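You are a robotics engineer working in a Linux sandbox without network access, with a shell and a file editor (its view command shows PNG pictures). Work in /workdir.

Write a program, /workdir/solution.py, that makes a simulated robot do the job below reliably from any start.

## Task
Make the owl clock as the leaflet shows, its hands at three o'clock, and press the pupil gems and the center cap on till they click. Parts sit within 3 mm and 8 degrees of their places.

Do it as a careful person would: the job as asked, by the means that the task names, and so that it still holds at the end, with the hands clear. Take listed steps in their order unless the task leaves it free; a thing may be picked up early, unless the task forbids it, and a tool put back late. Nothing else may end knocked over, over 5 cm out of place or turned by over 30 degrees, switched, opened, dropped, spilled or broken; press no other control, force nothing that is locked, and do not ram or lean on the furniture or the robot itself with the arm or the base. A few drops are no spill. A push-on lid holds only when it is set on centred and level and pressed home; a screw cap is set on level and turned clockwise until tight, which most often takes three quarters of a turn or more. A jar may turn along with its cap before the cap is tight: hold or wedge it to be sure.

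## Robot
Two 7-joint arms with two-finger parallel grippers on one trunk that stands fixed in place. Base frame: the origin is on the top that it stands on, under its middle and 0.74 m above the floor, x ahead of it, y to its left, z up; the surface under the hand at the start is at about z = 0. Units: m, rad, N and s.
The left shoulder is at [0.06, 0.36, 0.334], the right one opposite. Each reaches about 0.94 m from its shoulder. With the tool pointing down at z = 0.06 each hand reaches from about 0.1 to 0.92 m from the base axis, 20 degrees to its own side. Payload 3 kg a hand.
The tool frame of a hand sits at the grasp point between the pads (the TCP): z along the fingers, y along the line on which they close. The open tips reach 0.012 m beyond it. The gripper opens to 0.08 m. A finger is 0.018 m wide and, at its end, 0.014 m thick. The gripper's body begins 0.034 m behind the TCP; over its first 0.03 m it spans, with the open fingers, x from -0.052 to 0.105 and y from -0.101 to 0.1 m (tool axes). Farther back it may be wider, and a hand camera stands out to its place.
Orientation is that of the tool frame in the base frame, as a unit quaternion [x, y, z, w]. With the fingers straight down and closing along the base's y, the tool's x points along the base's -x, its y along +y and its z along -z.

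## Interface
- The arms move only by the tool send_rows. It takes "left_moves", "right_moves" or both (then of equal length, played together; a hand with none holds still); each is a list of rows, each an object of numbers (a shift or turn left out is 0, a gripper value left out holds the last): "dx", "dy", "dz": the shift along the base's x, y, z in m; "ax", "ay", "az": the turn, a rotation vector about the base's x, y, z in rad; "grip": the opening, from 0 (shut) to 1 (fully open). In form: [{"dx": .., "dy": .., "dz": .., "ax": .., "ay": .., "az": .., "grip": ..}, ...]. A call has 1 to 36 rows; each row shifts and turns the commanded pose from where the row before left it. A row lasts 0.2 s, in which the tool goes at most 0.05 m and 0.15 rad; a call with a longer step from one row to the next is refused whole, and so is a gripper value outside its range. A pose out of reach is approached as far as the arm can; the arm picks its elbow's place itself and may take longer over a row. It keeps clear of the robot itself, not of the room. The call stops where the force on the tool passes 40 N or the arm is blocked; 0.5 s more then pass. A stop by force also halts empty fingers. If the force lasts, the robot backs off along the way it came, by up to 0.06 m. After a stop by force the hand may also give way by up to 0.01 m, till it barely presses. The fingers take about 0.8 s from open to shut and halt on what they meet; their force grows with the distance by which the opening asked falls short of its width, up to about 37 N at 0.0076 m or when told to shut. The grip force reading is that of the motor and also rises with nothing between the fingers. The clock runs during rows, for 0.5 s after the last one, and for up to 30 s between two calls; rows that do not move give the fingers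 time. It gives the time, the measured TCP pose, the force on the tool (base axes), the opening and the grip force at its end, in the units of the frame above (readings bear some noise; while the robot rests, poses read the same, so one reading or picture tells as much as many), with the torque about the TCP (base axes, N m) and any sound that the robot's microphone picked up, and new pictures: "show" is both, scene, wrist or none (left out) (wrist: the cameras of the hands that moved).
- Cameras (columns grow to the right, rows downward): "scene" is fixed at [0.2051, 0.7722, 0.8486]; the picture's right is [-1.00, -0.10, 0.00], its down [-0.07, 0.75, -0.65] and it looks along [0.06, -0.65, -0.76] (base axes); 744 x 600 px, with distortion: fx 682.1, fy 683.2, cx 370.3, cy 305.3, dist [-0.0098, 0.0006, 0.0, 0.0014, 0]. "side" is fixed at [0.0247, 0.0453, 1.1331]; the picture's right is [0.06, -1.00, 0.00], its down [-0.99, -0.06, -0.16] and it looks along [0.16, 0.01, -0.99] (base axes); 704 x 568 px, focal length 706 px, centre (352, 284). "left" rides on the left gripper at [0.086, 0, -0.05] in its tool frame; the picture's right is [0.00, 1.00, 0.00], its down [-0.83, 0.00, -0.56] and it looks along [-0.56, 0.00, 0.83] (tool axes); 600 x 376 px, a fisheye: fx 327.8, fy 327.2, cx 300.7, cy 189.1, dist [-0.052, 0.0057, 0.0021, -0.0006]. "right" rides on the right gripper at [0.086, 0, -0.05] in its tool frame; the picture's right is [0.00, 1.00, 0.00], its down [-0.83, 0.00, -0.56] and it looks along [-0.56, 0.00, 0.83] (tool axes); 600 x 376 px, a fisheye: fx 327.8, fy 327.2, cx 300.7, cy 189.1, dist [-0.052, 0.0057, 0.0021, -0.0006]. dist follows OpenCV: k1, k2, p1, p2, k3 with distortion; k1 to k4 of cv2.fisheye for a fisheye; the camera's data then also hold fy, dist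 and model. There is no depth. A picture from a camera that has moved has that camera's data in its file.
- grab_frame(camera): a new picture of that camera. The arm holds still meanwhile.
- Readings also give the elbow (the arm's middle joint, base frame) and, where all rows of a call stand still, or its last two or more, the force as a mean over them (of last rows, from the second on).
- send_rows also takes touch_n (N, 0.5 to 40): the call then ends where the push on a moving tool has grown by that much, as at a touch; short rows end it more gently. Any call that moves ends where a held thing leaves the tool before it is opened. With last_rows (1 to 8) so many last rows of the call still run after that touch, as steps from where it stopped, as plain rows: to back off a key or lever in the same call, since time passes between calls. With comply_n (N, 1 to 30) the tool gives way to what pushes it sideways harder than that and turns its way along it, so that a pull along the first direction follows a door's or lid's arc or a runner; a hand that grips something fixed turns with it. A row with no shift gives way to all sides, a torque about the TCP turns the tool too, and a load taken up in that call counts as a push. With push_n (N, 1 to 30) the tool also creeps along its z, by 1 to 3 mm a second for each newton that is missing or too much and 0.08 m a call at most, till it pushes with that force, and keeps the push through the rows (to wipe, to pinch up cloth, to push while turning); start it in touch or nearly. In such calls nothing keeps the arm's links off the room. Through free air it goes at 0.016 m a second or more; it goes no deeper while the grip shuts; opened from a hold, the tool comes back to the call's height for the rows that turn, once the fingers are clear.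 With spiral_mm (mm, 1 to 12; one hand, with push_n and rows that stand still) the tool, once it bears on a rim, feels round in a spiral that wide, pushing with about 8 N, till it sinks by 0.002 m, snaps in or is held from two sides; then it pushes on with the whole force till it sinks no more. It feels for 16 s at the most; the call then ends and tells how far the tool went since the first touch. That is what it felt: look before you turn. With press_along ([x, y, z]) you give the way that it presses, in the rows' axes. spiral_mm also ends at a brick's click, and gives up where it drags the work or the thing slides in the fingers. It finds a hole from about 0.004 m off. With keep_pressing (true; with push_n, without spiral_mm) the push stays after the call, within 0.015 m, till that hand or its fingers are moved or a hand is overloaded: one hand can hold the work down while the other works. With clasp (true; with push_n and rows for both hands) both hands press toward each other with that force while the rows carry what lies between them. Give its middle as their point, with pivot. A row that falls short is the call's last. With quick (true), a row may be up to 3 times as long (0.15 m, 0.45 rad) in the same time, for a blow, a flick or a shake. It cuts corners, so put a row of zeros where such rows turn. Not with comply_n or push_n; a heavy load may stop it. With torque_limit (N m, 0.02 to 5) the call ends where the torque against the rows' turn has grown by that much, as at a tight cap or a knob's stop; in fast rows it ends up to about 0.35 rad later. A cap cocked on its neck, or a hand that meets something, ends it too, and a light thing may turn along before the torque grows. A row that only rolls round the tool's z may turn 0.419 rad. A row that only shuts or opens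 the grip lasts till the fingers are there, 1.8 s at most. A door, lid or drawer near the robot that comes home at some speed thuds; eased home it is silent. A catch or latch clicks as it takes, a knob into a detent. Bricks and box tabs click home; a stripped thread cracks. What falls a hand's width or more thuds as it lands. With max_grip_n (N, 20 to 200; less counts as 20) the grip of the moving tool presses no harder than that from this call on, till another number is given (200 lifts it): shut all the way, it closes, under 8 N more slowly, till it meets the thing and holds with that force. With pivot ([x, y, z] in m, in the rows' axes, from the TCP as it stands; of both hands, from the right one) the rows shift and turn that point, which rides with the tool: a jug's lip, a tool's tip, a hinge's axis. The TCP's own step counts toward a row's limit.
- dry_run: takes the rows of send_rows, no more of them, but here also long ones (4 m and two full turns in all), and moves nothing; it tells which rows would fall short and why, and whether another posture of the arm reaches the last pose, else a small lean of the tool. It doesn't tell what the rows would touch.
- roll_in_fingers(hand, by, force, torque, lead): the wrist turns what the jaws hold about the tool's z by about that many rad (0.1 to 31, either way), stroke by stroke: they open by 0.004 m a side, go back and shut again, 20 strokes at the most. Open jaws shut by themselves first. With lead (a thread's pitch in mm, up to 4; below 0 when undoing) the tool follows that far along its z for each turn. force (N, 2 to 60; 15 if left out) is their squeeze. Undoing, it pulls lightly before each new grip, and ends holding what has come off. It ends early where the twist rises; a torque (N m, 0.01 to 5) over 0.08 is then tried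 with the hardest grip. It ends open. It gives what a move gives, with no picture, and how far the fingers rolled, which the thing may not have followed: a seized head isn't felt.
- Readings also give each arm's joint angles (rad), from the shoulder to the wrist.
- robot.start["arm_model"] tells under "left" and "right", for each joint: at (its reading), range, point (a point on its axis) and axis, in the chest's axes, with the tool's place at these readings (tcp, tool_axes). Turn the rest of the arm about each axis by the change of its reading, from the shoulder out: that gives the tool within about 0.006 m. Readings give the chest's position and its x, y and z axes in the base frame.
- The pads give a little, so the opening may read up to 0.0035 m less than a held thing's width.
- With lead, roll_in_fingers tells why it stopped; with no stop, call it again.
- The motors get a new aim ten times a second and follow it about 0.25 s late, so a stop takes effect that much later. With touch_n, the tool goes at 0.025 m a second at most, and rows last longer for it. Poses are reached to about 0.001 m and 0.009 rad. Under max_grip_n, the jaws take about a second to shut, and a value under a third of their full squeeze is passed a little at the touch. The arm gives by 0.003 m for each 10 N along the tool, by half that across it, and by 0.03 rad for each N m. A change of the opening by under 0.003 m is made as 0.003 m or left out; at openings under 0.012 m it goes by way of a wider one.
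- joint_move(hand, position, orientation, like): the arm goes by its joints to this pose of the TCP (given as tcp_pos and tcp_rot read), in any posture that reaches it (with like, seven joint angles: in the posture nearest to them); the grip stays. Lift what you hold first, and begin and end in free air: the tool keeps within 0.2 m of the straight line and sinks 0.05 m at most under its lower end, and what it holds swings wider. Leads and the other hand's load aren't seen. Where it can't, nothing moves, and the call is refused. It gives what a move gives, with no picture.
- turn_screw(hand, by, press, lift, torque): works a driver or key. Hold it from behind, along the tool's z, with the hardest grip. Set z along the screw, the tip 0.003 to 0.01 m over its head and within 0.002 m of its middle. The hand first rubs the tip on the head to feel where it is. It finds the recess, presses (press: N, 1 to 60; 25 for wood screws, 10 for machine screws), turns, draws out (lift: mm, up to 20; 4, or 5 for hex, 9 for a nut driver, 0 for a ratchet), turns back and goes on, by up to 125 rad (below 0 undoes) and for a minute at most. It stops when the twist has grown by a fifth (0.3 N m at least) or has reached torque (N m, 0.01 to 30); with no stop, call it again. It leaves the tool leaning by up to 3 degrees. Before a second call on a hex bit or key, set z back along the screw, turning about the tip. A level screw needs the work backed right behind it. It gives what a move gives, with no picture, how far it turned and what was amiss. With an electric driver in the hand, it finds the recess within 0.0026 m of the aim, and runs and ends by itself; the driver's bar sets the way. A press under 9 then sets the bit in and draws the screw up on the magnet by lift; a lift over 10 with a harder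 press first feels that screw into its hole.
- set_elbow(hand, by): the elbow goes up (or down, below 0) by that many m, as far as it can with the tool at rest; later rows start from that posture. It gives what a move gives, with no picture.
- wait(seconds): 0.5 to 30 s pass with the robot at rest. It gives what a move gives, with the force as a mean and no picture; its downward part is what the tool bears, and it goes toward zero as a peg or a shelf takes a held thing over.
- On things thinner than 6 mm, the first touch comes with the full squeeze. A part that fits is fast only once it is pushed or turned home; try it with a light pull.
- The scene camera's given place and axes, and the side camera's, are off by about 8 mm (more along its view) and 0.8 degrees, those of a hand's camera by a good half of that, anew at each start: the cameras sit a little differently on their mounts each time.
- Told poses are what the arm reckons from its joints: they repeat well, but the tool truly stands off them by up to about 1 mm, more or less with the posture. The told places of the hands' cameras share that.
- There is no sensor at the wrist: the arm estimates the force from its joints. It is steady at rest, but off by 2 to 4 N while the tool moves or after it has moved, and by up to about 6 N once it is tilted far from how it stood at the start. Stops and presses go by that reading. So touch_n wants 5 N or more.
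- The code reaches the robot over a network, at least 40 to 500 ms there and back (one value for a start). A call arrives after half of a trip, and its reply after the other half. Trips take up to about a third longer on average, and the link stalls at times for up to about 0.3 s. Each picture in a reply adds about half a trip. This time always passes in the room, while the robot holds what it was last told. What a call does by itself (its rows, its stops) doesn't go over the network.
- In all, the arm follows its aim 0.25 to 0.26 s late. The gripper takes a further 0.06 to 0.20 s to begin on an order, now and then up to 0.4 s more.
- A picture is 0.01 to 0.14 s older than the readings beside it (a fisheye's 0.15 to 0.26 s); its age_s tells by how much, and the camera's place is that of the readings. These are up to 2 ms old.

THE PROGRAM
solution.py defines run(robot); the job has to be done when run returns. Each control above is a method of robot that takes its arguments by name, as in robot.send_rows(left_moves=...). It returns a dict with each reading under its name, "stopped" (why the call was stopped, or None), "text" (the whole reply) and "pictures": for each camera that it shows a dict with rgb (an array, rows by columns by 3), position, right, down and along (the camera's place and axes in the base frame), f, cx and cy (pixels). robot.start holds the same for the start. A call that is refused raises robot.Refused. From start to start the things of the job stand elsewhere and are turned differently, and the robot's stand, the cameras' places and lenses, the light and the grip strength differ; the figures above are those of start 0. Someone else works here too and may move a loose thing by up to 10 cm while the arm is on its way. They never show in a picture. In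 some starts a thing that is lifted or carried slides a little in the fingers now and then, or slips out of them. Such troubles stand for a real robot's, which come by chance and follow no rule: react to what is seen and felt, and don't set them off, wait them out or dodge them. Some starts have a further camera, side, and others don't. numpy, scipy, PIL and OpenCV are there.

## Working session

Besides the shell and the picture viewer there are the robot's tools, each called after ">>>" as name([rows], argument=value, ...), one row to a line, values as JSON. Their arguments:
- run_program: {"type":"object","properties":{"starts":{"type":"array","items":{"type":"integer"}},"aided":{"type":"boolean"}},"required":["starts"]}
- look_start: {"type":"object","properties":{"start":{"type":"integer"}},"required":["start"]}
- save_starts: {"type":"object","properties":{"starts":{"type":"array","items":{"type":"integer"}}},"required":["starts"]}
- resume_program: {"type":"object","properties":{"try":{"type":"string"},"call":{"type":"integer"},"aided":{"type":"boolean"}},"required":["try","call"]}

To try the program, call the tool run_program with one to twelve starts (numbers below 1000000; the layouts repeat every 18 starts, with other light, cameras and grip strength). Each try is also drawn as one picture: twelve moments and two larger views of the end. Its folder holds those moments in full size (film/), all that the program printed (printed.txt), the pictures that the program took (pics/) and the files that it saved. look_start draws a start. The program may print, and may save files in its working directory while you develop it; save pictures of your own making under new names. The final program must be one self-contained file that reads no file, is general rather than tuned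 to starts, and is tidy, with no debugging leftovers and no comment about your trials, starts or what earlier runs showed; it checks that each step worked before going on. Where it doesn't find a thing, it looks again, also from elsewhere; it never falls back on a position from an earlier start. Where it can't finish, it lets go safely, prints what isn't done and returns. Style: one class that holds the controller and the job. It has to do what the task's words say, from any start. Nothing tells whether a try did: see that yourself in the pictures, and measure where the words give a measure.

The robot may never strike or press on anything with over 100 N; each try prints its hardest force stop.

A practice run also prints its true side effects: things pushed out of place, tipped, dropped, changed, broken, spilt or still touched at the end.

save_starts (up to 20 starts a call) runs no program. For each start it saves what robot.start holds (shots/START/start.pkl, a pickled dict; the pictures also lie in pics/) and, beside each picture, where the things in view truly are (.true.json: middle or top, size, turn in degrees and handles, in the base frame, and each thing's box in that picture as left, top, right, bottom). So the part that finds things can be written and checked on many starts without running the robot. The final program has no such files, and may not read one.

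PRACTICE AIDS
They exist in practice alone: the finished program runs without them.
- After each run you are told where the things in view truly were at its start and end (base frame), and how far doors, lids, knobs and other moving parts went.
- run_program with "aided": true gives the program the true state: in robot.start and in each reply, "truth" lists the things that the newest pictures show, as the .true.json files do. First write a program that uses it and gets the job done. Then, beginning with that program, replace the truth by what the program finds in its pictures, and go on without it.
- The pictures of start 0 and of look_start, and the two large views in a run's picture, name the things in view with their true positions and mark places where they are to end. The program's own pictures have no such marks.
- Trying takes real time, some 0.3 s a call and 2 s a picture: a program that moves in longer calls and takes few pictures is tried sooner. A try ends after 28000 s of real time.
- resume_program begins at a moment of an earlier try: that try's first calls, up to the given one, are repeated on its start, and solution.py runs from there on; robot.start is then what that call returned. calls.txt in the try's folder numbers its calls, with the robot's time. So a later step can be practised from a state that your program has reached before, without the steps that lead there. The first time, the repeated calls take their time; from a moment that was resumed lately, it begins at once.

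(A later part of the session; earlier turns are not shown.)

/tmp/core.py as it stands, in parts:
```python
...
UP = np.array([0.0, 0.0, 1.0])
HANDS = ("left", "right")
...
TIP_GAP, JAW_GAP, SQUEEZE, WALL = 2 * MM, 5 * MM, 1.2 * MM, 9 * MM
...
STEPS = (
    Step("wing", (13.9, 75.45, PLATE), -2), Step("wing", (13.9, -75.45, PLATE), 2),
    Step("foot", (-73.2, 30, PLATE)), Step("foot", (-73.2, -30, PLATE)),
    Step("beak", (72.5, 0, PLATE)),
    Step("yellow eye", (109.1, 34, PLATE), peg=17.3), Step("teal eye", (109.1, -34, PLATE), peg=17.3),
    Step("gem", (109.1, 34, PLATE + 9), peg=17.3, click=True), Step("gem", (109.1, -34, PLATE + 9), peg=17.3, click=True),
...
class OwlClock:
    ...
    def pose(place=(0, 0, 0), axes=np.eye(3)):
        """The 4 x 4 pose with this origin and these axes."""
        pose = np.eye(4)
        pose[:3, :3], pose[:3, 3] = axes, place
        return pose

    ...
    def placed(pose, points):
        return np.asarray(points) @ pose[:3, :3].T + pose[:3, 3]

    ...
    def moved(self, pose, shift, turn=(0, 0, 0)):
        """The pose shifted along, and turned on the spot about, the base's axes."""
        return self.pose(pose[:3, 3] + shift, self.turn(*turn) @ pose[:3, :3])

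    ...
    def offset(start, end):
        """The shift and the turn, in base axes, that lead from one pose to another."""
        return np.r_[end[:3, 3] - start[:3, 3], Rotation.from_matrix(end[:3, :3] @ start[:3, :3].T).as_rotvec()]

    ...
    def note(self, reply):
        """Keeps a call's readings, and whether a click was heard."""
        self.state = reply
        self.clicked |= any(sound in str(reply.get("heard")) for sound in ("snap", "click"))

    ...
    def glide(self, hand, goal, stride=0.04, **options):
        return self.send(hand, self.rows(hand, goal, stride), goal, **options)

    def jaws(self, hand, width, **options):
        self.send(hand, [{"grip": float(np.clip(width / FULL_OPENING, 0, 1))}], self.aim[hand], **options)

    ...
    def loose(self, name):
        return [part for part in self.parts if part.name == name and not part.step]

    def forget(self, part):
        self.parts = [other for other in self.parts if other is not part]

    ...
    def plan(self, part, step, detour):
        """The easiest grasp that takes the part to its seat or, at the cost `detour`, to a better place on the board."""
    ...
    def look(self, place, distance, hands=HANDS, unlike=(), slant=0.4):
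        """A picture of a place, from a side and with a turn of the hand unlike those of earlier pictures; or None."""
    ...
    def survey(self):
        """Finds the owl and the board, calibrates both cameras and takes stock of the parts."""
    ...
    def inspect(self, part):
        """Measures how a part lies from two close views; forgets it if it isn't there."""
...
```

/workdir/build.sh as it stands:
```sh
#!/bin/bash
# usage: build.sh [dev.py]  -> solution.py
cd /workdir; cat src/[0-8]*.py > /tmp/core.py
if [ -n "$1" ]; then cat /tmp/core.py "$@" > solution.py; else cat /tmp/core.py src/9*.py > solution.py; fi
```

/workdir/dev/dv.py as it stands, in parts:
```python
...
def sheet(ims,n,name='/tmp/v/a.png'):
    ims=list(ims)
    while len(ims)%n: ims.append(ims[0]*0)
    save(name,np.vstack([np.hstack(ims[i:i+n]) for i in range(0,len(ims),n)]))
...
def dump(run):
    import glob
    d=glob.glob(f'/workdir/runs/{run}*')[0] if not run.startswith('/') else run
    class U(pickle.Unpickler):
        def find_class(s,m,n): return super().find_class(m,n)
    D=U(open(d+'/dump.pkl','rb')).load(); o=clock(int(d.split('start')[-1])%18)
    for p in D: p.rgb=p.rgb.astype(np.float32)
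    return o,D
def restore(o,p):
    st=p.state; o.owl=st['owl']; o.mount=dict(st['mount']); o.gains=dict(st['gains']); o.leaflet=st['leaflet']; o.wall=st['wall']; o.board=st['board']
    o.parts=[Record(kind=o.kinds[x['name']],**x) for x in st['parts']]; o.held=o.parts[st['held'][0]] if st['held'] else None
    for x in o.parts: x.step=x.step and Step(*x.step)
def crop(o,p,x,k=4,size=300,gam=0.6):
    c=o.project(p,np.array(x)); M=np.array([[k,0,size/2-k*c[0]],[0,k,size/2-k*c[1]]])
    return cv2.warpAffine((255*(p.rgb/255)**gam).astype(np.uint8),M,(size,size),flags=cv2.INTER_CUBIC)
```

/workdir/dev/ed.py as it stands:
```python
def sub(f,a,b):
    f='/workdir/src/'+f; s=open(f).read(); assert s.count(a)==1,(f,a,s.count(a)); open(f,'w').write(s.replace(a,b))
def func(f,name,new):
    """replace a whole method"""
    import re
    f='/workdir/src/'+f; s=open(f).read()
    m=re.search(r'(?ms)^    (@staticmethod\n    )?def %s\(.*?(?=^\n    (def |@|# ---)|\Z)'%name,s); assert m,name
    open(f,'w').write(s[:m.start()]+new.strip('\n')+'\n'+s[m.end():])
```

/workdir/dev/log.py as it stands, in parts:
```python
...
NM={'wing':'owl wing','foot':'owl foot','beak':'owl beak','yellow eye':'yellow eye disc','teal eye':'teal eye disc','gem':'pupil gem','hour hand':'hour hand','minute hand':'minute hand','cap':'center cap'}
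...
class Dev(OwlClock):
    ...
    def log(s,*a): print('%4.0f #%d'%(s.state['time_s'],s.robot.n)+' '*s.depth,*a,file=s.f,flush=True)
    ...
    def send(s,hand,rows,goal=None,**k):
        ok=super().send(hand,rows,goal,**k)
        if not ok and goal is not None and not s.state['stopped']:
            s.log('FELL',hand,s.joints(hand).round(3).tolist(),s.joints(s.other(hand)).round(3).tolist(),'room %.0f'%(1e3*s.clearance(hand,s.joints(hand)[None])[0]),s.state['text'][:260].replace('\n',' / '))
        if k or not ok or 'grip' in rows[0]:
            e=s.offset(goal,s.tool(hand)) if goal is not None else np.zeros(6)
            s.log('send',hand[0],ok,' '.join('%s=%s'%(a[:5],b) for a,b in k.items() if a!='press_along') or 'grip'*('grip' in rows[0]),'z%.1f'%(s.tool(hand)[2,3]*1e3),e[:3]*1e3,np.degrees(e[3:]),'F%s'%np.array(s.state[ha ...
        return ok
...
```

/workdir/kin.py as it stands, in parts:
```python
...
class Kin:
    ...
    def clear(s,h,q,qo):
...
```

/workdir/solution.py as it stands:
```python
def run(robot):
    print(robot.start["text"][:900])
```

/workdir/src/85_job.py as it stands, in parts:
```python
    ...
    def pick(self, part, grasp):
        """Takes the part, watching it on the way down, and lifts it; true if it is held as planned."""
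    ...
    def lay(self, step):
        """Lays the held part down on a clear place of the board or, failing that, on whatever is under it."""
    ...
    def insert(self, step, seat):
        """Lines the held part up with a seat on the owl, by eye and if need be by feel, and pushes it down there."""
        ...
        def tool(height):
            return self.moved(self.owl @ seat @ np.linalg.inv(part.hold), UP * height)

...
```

View /tmp/v/a.png

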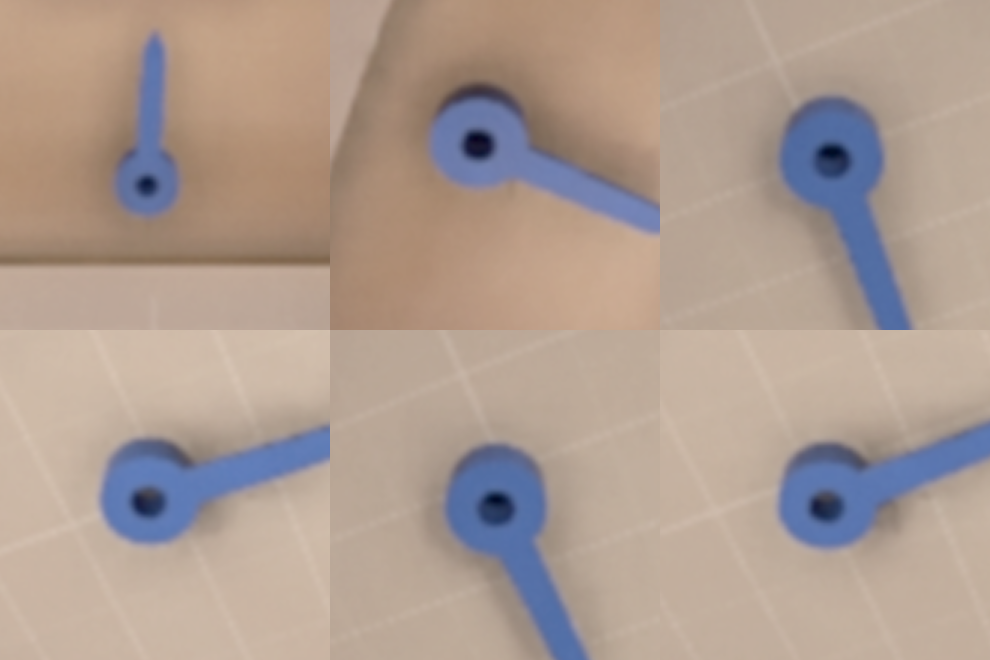

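```bash
cd /workdir && cat > /tmp/e.py <<'EOF'
import sys; sys.path.insert(0,'/workdir/dev')
from ed import *
func('85_job.py','let_go','''
    def let_go(self, hand, width):
        """Stops bearing down, opens the fingers a little from this width and lifts them clear."""
        if self.held:
            self.held.pose, self.held = self.tool(hand) @ self.held.hold, None
        self.glide(hand, self.moved(self.aim[hand], UP * max(self.offset(self.aim[hand], self.tool(hand))[2], 0)))
        self.jaws(hand, width + 2 * JAW_GAP)
        self.glide(hand, self.moved(self.aim[hand], UP * 0.049), 0.025)
''')
EOF
python3 /tmp/e.py
cat > dev/drop.py <<'EOF'
class Drop(Dev):
    def true_of(s,name,near):
        s.robot.grab_frame(camera='scene')
        c=[t for t in s.truth if t['name']==NM[name]]
        return min(c,key=lambda t:np.linalg.norm(np.array(t['centre'][:2])-near[:2])) if c else None
    def build(s):
        s.survey(); rng=np.random.default_rng(int(s.owl[1,3]*1e5)%1000)
        for step in STEPS[::-1]:
            if not s.loose(step.name): continue
            part=s.loose(step.name)[0]
            for k in range(1 if step.name in('wing','yellow eye','teal eye') else 3):
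                if not s.inspect(part): break
                g=s.plan(part,step,2)
                if g is None or g.total>5 or not s.pick(part,g):
                    if s.held: s.lay(step)
                    break
                h=s.active; goal=np.array([rng.uniform(.25,.42),s.owl[1,3]+np.sign(part.pose[1,3]-s.owl[1,3])*rng.uniform(.03,.28),0]); d=goal-s.tool(h)[:3,3]; d[2]=0; d/=np.linalg.norm(d)
                v=rng.uniform(.01,.03); az=rng.uniform(-.1,.1)
                rows=[dict(dx=v*d[0],dy=v*d[1],az=az) for _ in range(4)]; rows[0]['grip']=(g.width+.004)/.08
                at=s.tool(h)[:3,3]+d*v*2
                s.send(h,rows); s.held=None; s.note(s.robot.wait(seconds=2))
                t=s.true_of(step.name,at); x=np.array(t['centre']) if t else at*[1,1,0]
                P=[]
                for j in range(2):
                    p=s.look(x,0.18,[P[0].hand] if P else HANDS,P)
                    if p is not None: P.append(p)
                c=[t for t in s.truth if t['name']==NM[step.name]]
                t=min(c,key=lambda t:np.linalg.norm(np.array(t['centre'])-x)) if c else None
                s.log('DROPPED',step.name,[p.n for p in P],'from',at.round(3),t and (t['centre'],t['yaw'],t['tilt'],t['foot_top_z']))
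                if t is None: break
                part.pose=s.pose(t['centre'])
                if t['tilt']>45 or t['foot_top_z'][0]>.012: break
            s.forget(part); s.parts.append(part); part.step=None; part.name='x'
def run(robot):
    d=Drop(robot)
    try: d.build()
    except Exception: traceback.print_exc(); d.log(traceback.format_exc())
    finally: pickle.dump(d.dump,open('dump.pkl','wb'))
EOF
cat dev/log.py dev/drop.py > /tmp/x.py; ./build.sh /tmp/x.py; python3 -c "import ast;ast.parse(open('solution.py').read())"
```

```text
(no output)
```

>>> run_program(starts=[3,16,7,14], aided=true)

```text
start 3: the program ran to its end; ended at 984 s after 782 calls; force stops 0; side effects: none; picture: runs/017_start3/film.png
truly, at the start (base frame, m): owl clock body middle [0.325, -0.02, 0.036], turned -90.0 degrees; owl wing middle [0.288, 0.295, 0.014], turned 133.0 degrees; yellow eye disc middle [0.395, -0.177, 0.014], turned -85.0 degrees; owl foot middle [0.166, -0.074, 0.014], turned -21.0 degrees; owl wing middle [0.422, -0.324, 0.014], turned -171.0 degrees; teal eye disc middle [0.442, 0.173, 0.014], turned 99.0 degrees; owl foot middle [0.261, 0.211, 0.014], turned 134.0 degrees; owl beak middle [0.319, -0.171, 0.014], turned -70.0 degrees; hour hand middle [0.223, -0.14, 0.014], turned -108.0 degrees; minute hand middle [0.245, -0.309, 0.014], turned -13.0 degrees; pupil gem middle [0.29, 0.121, 0.016], turned -76.0 degrees; pupil gem middle [0.31, 0.18, 0.016], turned -90.0 degrees; center cap middle [0.375, -0.234, 0.016], turned 45.0 degrees; owl clock leaflet middle [0.599, 0.059, 0.133], turned -90.0 degrees; beige project board middle [0.325, -0.02, 0.005], turned -90.0 degrees
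truly, at the end (base frame, m): owl clock body middle [0.325, -0.02, 0.036], turned -90.0 degrees; owl wing middle [0.288, 0.295, 0.014], turned 133.0 degrees; yellow eye disc middle [0.394, -0.177, 0.014], turned -86.0 degrees; owl foot middle [0.174, -0.088, 0.014], turned -23.0 degrees; owl wing middle [0.42, -0.319, 0.014], turned -177.0 degrees; teal eye disc middle [0.435, 0.162, 0.014], turned 98.0 degrees; owl foot middle [0.279, 0.207, 0.014], turned 127.0 degrees; owl beak middle [0.318, -0.183, 0.014], turned -72.0 degrees; hour hand middle [0.251, -0.153, 0.014], turned -103.0 degrees; minute hand middle [0.228, -0.243, 0.014], turned -14.0 degrees; pupil gem middle [0.27, 0.136, 0.018], turned -169.0 degrees; pupil gem middle [0.358, 0.218, 0.016], turned -142.0 degrees; center cap middle [0.368, -0.234, 0.016], turned 50.0 degrees; beige project board middle [0.325, -0.02, 0.005], turned -90.0 degrees; owl clock leaflet middle [0.599, 0.059, 0.133], turned -90.0 degrees

start 16: the program ran to its end; ended at 1266 s after 902 calls; force stops 0; side effects: none; picture: runs/017_start16/film.png
truly, at the start (base frame, m): owl clock body middle [0.325, -0.07, 0.036], turned -90.0 degrees; owl wing middle [0.315, 0.242, 0.014], turned -119.0 degrees; yellow eye disc middle [0.4, -0.245, 0.014], turned -90.0 degrees; owl foot middle [0.253, 0.096, 0.014], turned -118.0 degrees; owl wing middle [0.416, -0.326, 0.014], turned -85.0 degrees; teal eye disc middle [0.383, 0.134, 0.014], turned -12.0 degrees; owl foot middle [0.182, 0.235, 0.014], turned -5.0 degrees; owl beak middle [0.343, -0.216, 0.014], turned -93.0 degrees; hour hand middle [0.264, -0.213, 0.014], turned 0.0 degrees; minute hand middle [0.21, -0.322, 0.014], turned -48.0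 degrees; pupil gem middle [0.31, 0.075, 0.016], turned -90.0 degrees; pupil gem middle [0.295, 0.113, 0.016], turned 1.0 degrees; center cap middle [0.32, -0.275, 0.016], turned -90.0 degrees; owl clock leaflet middle [0.595, -0.07, 0.133], turned -90.0 degrees
truly, at the end (base frame, m): owl clock body middle [0.325, -0.07, 0.036], turned -90.0 degrees; owl wing middle [0.318, 0.238, 0.014], turned -118.0 degrees; yellow eye disc middle [0.396, -0.241, 0.014], turned -91.0 degrees; owl foot middle [0.277, 0.086, 0.021], turned -77.0 degrees; owl wing middle [0.412, -0.321, 0.014], turned -85.0 degrees; teal eye disc middle [0.379, 0.125, 0.014], turned -11.0 degrees; owl foot middle [0.19, 0.218, 0.014], turned -8.0 degrees; owl beak middle [0.342, -0.216, 0.014], turned -94.0 degrees; hour hand middle [0.264, -0.204, 0.014], turned -6.0 degrees; minute hand middle [0.216, -0.322, 0.014], turned -48.0 degrees; pupil gem middle [0.311, 0.066, 0.016], turned -86.0 degrees; pupil gem middle [0.294, 0.053, 0.017], turned 112.0 degrees; center cap middle [0.283, -0.284, 0.016], turned -87.0 degrees; beige project board middle [0.325, -0.07, 0.005], turned -90.0 degrees; owl clock leaflet middle [0.595, -0.07, 0.133], turned -90.0 degrees

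start 7: the program ran to its end; ended at 1129 s after 838 calls; force stops 0; side effects: none; picture: runs/017_start7/film.png
truly, at the start (base frame, m): owl clock body middle [0.325, -0.02, 0.036], turned -90.0 degrees; owl wing middle [0.379, 0.315, 0.013], turned 158.0 degrees; yellow eye disc middle [0.448, -0.215, 0.014], turned 29.0 degrees; owl foot middle [0.235, 0.276, 0.014], turned -142.0 degrees; owl wing middle [0.338, -0.336, 0.014], turned 106.0 degrees; teal eye disc middle [0.371, 0.144, 0.014], turned 154.0 degrees; owl foot middle [0.166, 0.231, 0.014], turned -33.0 degrees; owl beak middle [0.407, -0.141, 0.014], turned 93.0 degrees; hour hand middle [0.154, -0.147, 0.01], turned 64.0 degrees; minute hand middle [0.171, -0.24, 0.014], turned 17.0 degrees; pupil gem middle [0.295, 0.143, 0.016], turned 147.0 degrees; pupil gem middle [0.31, 0.18, 0.016], turned -90.0 degrees; center cap middle [0.32, -0.225, 0.016], turned -90.0 degrees; owl clock leaflet middle [0.595, -0.02, 0.133], turned -90.0 degrees; beige project board middle [0.325, -0.02, 0.005], turned -90.0 degrees
truly, at the end (base frame, m): owl clock body middle [0.325, -0.02, 0.036], turned -90.0 degrees; owl wing middle [0.386, 0.296, 0.014], turned 145.0 degrees; yellow eye disc middle [0.439, -0.208, 0.014], turned 30.0 degrees; owl foot middle [0.235, 0.276, 0.014], turned -142.0 degrees; owl wing middle [0.338, -0.337, 0.014], turned 109.0 degrees; teal eye disc middle [0.382, 0.162, 0.014], turned 149.0 degrees; owl foot middle [0.208, 0.239, 0.014], turned -45.0 degrees; owl beak middle [0.406, -0.191, 0.014], turned 98.0 degrees; hour hand middle [0.078, -0.147, 0.005], turned 142.0 degrees; minute hand middle [0.21, -0.232, 0.014], turned 15.0 degrees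; pupil gem middle [0.321, 0.16, 0.016], turned -64.0 degrees; pupil gem middle [0.31, 0.18, 0.016], turned -90.0 degrees; center cap middle [0.325, -0.182, 0.016], turned -98.0 degrees; beige project board middle [0.325, -0.02, 0.005], turned -90.0 degrees; owl clock leaflet middle [0.595, -0.02, 0.133], turned -90.0 degrees

start 14: the program ran to its end; ended at 913 s after 647 calls; force stops 0; side effects: none; picture: runs/017_start14/film.png
truly, at the start (base frame, m): owl clock body middle [0.325, 0.08, 0.036], turned -90.0 degrees; owl wing middle [0.418, 0.35, 0.014], turned -46.0 degrees; yellow eye disc middle [0.394, -0.128, 0.014], turned -59.0 degrees; owl foot middle [0.157, 0.069, 0.01], turned 102.0 degrees; owl wing middle [0.311, -0.249, 0.014], turned 151.0 degrees; teal eye disc middle [0.44, 0.226, 0.014], turned 10.0 degrees; owl foot middle [0.156, 0.206, 0.01], turned -77.0 degrees; owl beak middle [0.319, -0.071, 0.014], turned -70.0 degrees; hour hand middle [0.257, -0.056, 0.014], turned -104.0 degrees; minute hand middle [0.104, -0.054, 0.005], turned 65.0 degrees; pupil gem middle [0.287, 0.217, 0.016], turned 31.0 degrees; pupil gem middle [0.31, 0.28, 0.016], turned -90.0 degrees; center cap middle [0.32, -0.125, 0.016], turned -90.0 degrees; owl clock leaflet middle [0.595, 0.08, 0.133], turned -90.0 degrees
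truly, at the end (base frame, m): owl clock body middle [0.325, 0.08, 0.036], turned -90.0 degrees; owl wing middle [0.416, 0.347, 0.014], turned -46.0 degrees; yellow eye disc middle [0.383, -0.134, 0.014], turned -59.0 degrees; owl foot middle [0.176, 0.063, 0.014], turned 101.0 degrees; owl wing middle [0.306, -0.203, 0.014], turned 152.0 degrees; teal eye disc middle [0.44, 0.226, 0.014], turned 10.0 degrees; owl foot middle [0.212, 0.226, 0.014], turned -112.0 degrees; owl beak middle [0.305, -0.066, 0.014], turned -70.0 degrees; hour hand middle [0.262, -0.067, 0.014], turned 134.0 degrees; minute hand middle [0.085, 0.003, 0.005], turned 65.0 degrees; pupil gem middle [0.375, -0.122, 0.025], turned 117.0 degrees; pupil gem middle [0.309, 0.281, 0.016], turned -107.0 degrees; center cap middle [0.328, -0.106, 0.016], turned -89.0 degrees; beige project board middle [0.325, 0.08, 0.005], turned -90.0 degrees; owl clock leaflet middle [0.595, 0.08, 0.133], turned -90.0 degrees
```

```bash
cd /workdir; for r in runs/017_*; do echo $r; grep -h "DROPPED" $r/log.txt | awk '{$1="";$2="";$3="";print}' | sed 's/from \[[^]]*\]//' | grep -v ", 0, \[0.009\|, 0, \[0.0,\|, 0, \[-0.0," ; grep -c DROPPED $r/log.txt; grep -h "Error\|left the\|INSPECT.*False\|PICK.*False" $r/log.txt | cut -c1-130; done; cat runs/017_*/log.txt | grep DROPPED | awk '{print $4}' | sort | uniq -c
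```

```text
runs/017_start14
   hour hand [48, 49]  ([0.262, -0.067, 0.014], 134.0, 180, [0.009, 0.018])
   gem [56, 57]  ([0.299, 0.173, 0.198], -62.0, 9, [0.189, 0.206])
   foot [138, 139]  ([0.15, 0.217, 0.009], -118.0, 17, [-0.001, 0.019])
17
 230 #155 PICK minute hand[119.8 -60.7  -0.1] h155 l0 -> False
 357 #244 PICK gem[311.2 280.5   9. ] h9 l0 -> False
 377 #261 PICK teal eye[440.1 227.    8.9] h156 l0 -> False
runs/017_start16
   foot [181, 182]  ([0.277, 0.086, 0.021], -77.0, 90, [0.009, 0.032])
26
runs/017_start3
   gem [79, 80]  ([0.27, 0.136, 0.018], -169.0, 86, [0.005, 0.031])
   gem [87, 88]  ([0.358, 0.218, 0.016], -142.0, 180, [0.009, 0.022])
22
 214 #159 PICK minute hand[ 240.  -326.6    8.2] h78 l0 -> False
runs/017_start7
   hour hand [75, 76]  ([0.078, -0.147, 0.005], 142.0, 180, [0.0, 0.009])
   gem [123, 124]  ([0.321, 0.16, 0.016], -64.0, 180, [0.009, 0.022])
23
1031 #769 PICK foot[237.9 272.4   9.1] h-52 l0 -> False
1073 #798  REPLY send_rows stopped in row 3 (left hand): the held thing left the tool; the commanded pose is now the  
1074 #798 PICK wing[ 334.1 -337.7    8.5] h-165 l0 -> False
     12 beak
     12 cap
     20 foot
     16 gem
      9 hour
      5 minute
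      3 teal
      7 wing
      4 yellow
```

```bash
cd /workdir && for a in "14 230" "14 357" "14 377" "3 214" "7 1031" "7 1074"; do set -- $a; echo "== $a"; grep -B9 -A1 "^ *$2 #[0-9]* *PICK" runs/017_start$1/log.txt | sed -e 's/  */ /g' | cut -c1-165 | awk '/PLAN/{f=1} f' ; done; grep -B14 "^1074.*PICK" runs/017_start7/log.txt | sed -e 's/  */ /g' | cut -c1-165
```

```text
== 14 230
 218 #147 PLAN minute hand[119.3 -60.5 -0.1] h155 l0 -> way(left True tot2.3 g0.0 w17 at[119. -61. 14.] z[-0.0, -0.0, -1.0] yaw132)
 224 #149 send l True grip z115.0 [-0.4 -0.3 0. ] [-0.1 0. 0. ] F[ 1.7 0.8 -1.6] w26.9
 226 #152 fit pick blue [40] s0.75 n98 [ 0.5 -0.2 0.1] [-0. 0. 0.1]
 229 #153 send l True touch=12 z38.8 [-0.2 -0.4 -0.4] [-0.1 -0.1 0.2] F[ 0.6 0. -2.8] w26.9
 230 #155 fit pick blue [40, 41] s0.36 n97 [-0. 0. 0.1] [-0. 0. 0.1]
 230 #155 PICK minute hand[119.8 -60.7 -0.1] h155 l0 -> False
 230 #155 FORGET minute hand[119.8 -60.7 -0.1] h155 l0 -> None
== 14 357
== 14 377
 368 #253 PLAN teal eye[440. 227. 8.9] h156 l0 -> way(right True tot0.6 g0.5 w52 at[440. 227. 24.] z[-0.0, 0.0, -1.0] yaw21)
 372 #255 send r True grip z115.2 [ 0.4 -0.3 0.2] [ 0.1 -0.1 0.1] F[ 0.5 0.2 -0.3] w61.6
 374 #258 fit pick teal [66] s0.92 n131 [-0.1 -0. 0. ] [-0. -0. 0.]
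 376 #259 send r True touch=12 z48.8 [ 0. -0.1 0.2] [ 0.1 -0.1 0.1] F[ 1.8 1.3 -0.5] w61.6
 377 #261 fit pick teal [66, 67] s0.92 n131 [-0. -0. 0.] [-0. -0. 0.]
 377 #261 PICK teal eye[440.1 227. 8.9] h156 l0 -> False
 377 #261 FORGET teal eye[440.1 227. 8.9] h156 l0 -> None
== 3 214
 202 #150 PLAN minute hand[ 240.3 -326.4 8.6] h77 l0 -> way(left True tot2.7 g2.0 w17 at[ 241. -326. 26.] z[-0.34, -0.06, -0.94] yaw-170)
 209 #153 send l True grip z115.3 [0.2 0. 0.3] [-0.2 0. -0.2] F[0.1 1.9 0.1] w26.7
 211 #156 fit pick blue [39] s0.79 n141 [-0.2 0.1 0.4] [-0.1 0. -0.4]
 213 #157 send l True touch=12 z50.2 [-0.1 -0.4 -0.1] [-0.2 0.2 -0. ] F[-0.8 1.1 0.9] w26.7
 214 #159 fit pick blue [39, 40] s0.35 n133 [0.2 0. 0.1] [-0.1 0. -0.4]
 214 #159 PICK minute hand[ 240. -326.6 8.2] h78 l0 -> False
 214 #159 FORGET minute hand[ 240. -326.6 8.2] h78 l0 -> None
== 7 1031
1018 #760 PLAN foot[237.7 272.5 9.1] h-52 l0 -> way(right False tot2.7 g2.2 w37 at[236. 275. 25.] z[-0.15, 0.02, -0.99] yaw173)
1024 #762 send r True grip z115.1 [0.1 0.1 0.1] [ 0.2 -0.1 -0.1] F[-2.1 -0.7 1.1] w46.8
1026 #765 fit pick pink [191] s0.98 n180 [ 0.2 0.1 -0. ] [-0. -0. -0.1]
1028 #766 send r True touch=12 z49.6 [-0.3 0.2 0. ] [ 0.2 -0.1 -0.2] F[-1.5 1.2 0.6] w46.8
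1029 #768 fit pick pink [191, 192] s0.99 n377 [-0.1 -0. 0. ] [-0.1 -0.1 -0.1]
1031 #769 FELL right [0.654, 0.981, 0.7, 1.677, -0.628, 0.775, -1.414] [-1.232, -0.604, 0.028, 2.602, 0.021, 1.14, -1.59] room 66 time_s: 1031.2 / left_tcp_pos: [0.1
1031 #769 send r False touch=12 z28.9 [1.3 1.2 4.3] [-0.1 -0.2 -0.1] F[-0.8 0.7 8.8] w46.8
1031 #769 PICK foot[237.9 272.4 9.1] h-52 l0 -> False
1031 #769 FORGET foot[237.9 272.4 9.1] h-52 l0 -> None
== 7 1074
1045 #777 INSPECT wing[ 334.8 -337.7 8.7] h-165 l0 -> True
1045 #777 PLAN wing[ 334.8 -337.7 8.7] h-165 l0 -> way(left True tot1.4 g0.5 w33 at[ 327. -340. 23.] z[0.0, -0.0, -1.0] yaw-165)
1060 #784 send l True grip z114.7 [ 0.1 -0.3 -0.3] [-0.2 -0. -0.1] F[-0.9 -0.3 -0.3] w43.4
1062 #787 fit pick purple [195] s0.98 n160 [-0.7 -0.2 0.3] [-0. -0. -0.1]
1064 #788 send l True touch=12 z47.8 [-0.2 -0.5 -0.3] [-0.2 -0.1 -0.2] F[-0.6 -1.6 1.7] w43.4
1065 #790 fit pick purple [195, 196] s0.92 n312 [-0. 0.1 0.2] [-0.1 0. -0. ]
1067 #791 send l True touch=12 z23.1 [ 0.4 -0.3 -0. ] [-0.2 0. -0.2] F[-0.9 -2.1 1.6] w43.4
1068 #793 fit pick purple [195, 196, 197] s0.91 n464 [-0. -0. 0.2] [-0.1 -0.1 -0. ]
1068 #793 fit pick purple [197] s0.89 n153 [-0. -0.1 -0. ] [-0.2 -0.2 0. ]
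1070 #794 send l True grip z22.8 [ 0.5 -0.2 -0.3] [-0.2 0. -0.2] F[-0.8 -2.1 1.7] w32.2
1071 #796 fit pick purple [198] s0.87 n130 [0.2 0.8 0. ] [-0.3 -0.2 -0.8]
1071 #796 fit pick purple [198] s0.85 n127 [ 0. 0. -0.1] [-0.2 0. 0. ]
1073 #798 REPLY send_rows stopped in row 3 (left hand): the held thing left the tool; the commanded pose is now the 
1074 #798 send l False z114.9 [ 0.6 -0. -0.1] [-0.2 0. -0.2] F[-1.3 -1.9 0.9] w0.0
1074 #798 PICK wing[ 334.1 -337.7 8.5] h-165 l0 -> False
```

```bash
cd /workdir && grep -h "PLAN.*TILTED" runs/015_start37/log.txt runs/015_start53/log.txt | sed -e 's/  */ /g' | cut -c1-150
cat > /tmp/t1.py <<'EOF'
import sys; sys.path.insert(0,'/workdir/dev')
from dv import *
ims=[]
for run,items in (('017_start3',[((79,80),(.27,.136,.018)),((87,88),(.358,.218,.016))]),('017_start7',[((123,124),(.321,.16,.016))]),('017_start16',[((181,182),(.277,.086,.021))])):
    o,D=dump(run)
    for ns,x in items:
        for n in ns:
            restore(o,D[n]); ims.append(crop(o,D[n],x,4,260,0.5))
o,D=dump('015_start27')
for n in (166,168,170,171):
    restore(o,D[n]); ims.append(crop(o,D[n],o.placed(o.owl,[.06,0,0]),1,260,0.6))
sheet(ims,4)
EOF
rm -f /tmp/v/a.png; python3 /tmp/t1.py
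```

```text
 754 #481 PLAN hour hand[ 157.6 -186.1 8.4] h-95 l88 TILTED -> way(left False tot3.1 g2.0 w17 at[ 151. -183. 20.] z[-0.49, -0.1, -0.87] yaw-9)
 804 #513 PLAN hour hand[329.1 215.7 16.4] h-115 l90 TILTED -> way(right False tot1.3 g1.2 w17 at[319. 222. 27.] z[-0.06, -0.14, -0.99] yaw-24)
 85 #50 PLAN wing[357.4 413.7 8.1] h103 l10 TILTED -> way(left False tot2.1 g1.1 w33 at[354. 429. 21.] z[-0.03, -0.01, -1.0] yaw-77)
 636 #495 PLAN minute hand[ 261. -260.7 8.2] h-12 l91 TILTED -> way(left False tot3.5 g2.8 w18 at[ 259. -272. 16.] z[-0.03, -0.15, -0.99] yaw78)
 657 #511 PLAN minute hand[ 262.5 -261.8 8. ] h-11 l90 TILTED -> way(left False tot6.9 g1.6 w17 at[ 259. -273. 18.] z[0.15, -0.03, -0.99] yaw79)Traceback (most recent call last):
  File "/tmp/t1.py", line 8, in <module>
    restore(o,D[n]); ims.append(crop(o,D[n],x,4,260,0.5))
    ~~~~~~~^^^^^^^^
  File "/workdir/dev/dv.py", line 45, in restore
    o.parts=[Record(kind=o.kinds[x['name']],**x) for x in st['parts']]; o.held=o.parts[st['held'][0]] if st['held'] else None
                         ~~~~~~~^^^^^^^^^^^
KeyError: 'x'
```

View /tmp/v/a.png

```text
The path /tmp/v/a.png does not exist. Please provide a valid path.
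```

```bash
cd /workdir && python3 - <<'EOF'
s=open('dev/dv.py').read()
s=s.replace("o.parts=[Record(kind=o.kinds[x['name']],**x) for x in st['parts']]; o.held","o.parts=[Record(kind=o.kinds.get(x['name']),**x) for x in st['parts']]; o.held")
s=s.replace("    for x in o.parts: x.step","    o.parts=[x for x in o.parts if x.kind]\n    for x in o.parts: x.step")
open('dev/dv.py','w').write(s)
EOF
rm -f /tmp/v/a.png; python3 /tmp/t1.py; awk '$1>=636 && $1<=720' runs/015_start53/log.txt | sed -e 's/  */ /g' | cut -c1-150 | grep -v "fit keep\|RECOG" | head -50
```

```text
 636 #495 INSPECT minute hand[ 261. -260.7 8.2] h-12 l91 TILTED -> True
 636 #495 PLAN minute hand[ 261. -260.7 8.2] h-12 l91 TILTED -> way(left False tot3.5 g2.8 w18 at[ 259. -272. 16.] z[-0.03, -0.15, -0.99] yaw78)
 641 #497 send l True grip z114.6 [-0.1 -0.1 -0.4] [ 0.2 -0. -0. ] F[-0.3 -0.5 -1.1] w27.0
 643 #500 fit pick blue [117] s0.86 n124 [-1. -2.2 1.7] [-6.6 1.7 -1.3]
 645 #501 send l True touch=12 z40.2 [-0.2 -0.4 0.7] [-0.1 -0.1 -0.1] F[ 0.2 -0.9 -1.6] w27.0
 646 #503 fit pick blue [117, 118] s0.77 n232 [0. 0.1 1.4] [-7.6 2.3 -2.2]
 646 #504 REPLY send_rows stopped in row 2 (left hand): the force on the tool changed by as much as was asked; the c 
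 648 #504 send l False touch=12 z17.5 [0.2 0. 2.4] [-0.1 -0.4 -0.3] F[ 0.7 -0.4 -0.9] w29.4
 648 #504 PICK minute hand[ 263. -260.6 6.9] h-11 l89 TILTED -> False
 657 #511 INSPECT minute hand[ 262.5 -261.8 8. ] h-11 l90 TILTED -> True
 657 #511 PLAN minute hand[ 262.5 -261.8 8. ] h-11 l90 TILTED -> way(left False tot6.9 g1.6 w17 at[ 259. -273. 18.] z[0.15, -0.03, -0.99] yaw79)
 663 #513 send l True grip z114.6 [ 0.3 -0.4 -0.4] [-0.1 0.3 -0.1] F[ 0.1 -0.8 -2.1] w26.4
 665 #516 fit pick blue [121] s0.79 n114 [-0.9 -0.2 0.2] [-0.5 0.4 -0.6]
 667 #517 send l True touch=12 z42.1 [0.2 0.1 0. ] [ 0.1 0.1 -0. ] F[ 0.7 -0.9 -0.8] w26.4
 668 #519 fit pick blue [121, 122] s0.71 n228 [ 0.3 0.1 -0.4] [-0.8 1.2 -1.1]
 670 #520 send l True touch=12 z18.2 [ 0.2 0. -0.2] [-0.1 -0.1 0.1] F[-0.3 -0.2 -0.4] w26.4
 671 #522 fit pick blue [121, 122, 123] s0.65 n300 [ 0.2 0. -0.4] [-0.6 1.3 -1. ]
 671 #522 fit pick blue [123] s0.50 n72 [ 0.9 0.1 -0.4] [-0.2 0. -0.6]
 672 #523 send l True grip z18.7 [0.2 0. 0.3] [-0.2 -0.2 0.1] F[-0.1 -0.4 0.4] w15.9
 674 #525 fit pick blue [124] s0.43 n52 [ 4.2 1.1 -1.6] [ 3.7 9.9 -3.7]
 674 #525 fit pick blue [124] s0.41 n50 [-0.1 0. 0. ] [ 0.1 0.8 -0.1]
 676 #527 PICK minute hand[ 262.6 -261.5 8.4] h-10 l88 TILTED -> True
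 685 #531 fit follow_hold blue [125] s0.92 n104 [-2.6 -0.1 0.8] [-1. -7.3 1.5]
 685 #531 FOLLOW_HOLD pic125 -> True
 688 #534 fit follow_hold blue [126] s0.93 n107 [-0.2 -0.1 0.2] [-0.3 -2.5 1.2]
 691 #536 send l True touch=12 z43.9 [-0.2 0.5 0.4] [-0.1 -0.2 -0.2] F[ 1.2 0.7 -2.3] w15.9
 691 #537 REPLY send_rows stopped in row 5 (left hand): the force on the tool changed by as much as was asked; the c 
 693 #537 send l False touch=6 z33.1 [ 0.6 -0.4 1.6] [-0.1 -0.2 -0.2] F[ 1.7 1. -0.6] w15.9
 694 #538 send l True grip z33.1 [-0.1 0. 0. ] [0. 0. 0.] F[ 1.4 1.1 -1.5] w26.7
 695 #539 LAY minute hand -> None
 706 #546 INSPECT minute hand[328.7 254.2 8.6] h-63 l0 -> True
 706 #546 PLAN minute hand[328.7 254.2 8.6] h-63 l0 -> way(right True tot0.6 g0.5 w17 at[329. 254. 23.] z[0.0, -0.0, -1.0] yaw5)
 718 #551 send r True grip z115.0 [-0.1 -0.6 0. ] [0.1 0.2 0.2] F[-2.4 -1.2 0.3] w28.2
 720 #554 fit pick blue [129] s0.99 n147 [0.1 0.6 0.2] [ 0. -0. -0.3]
```

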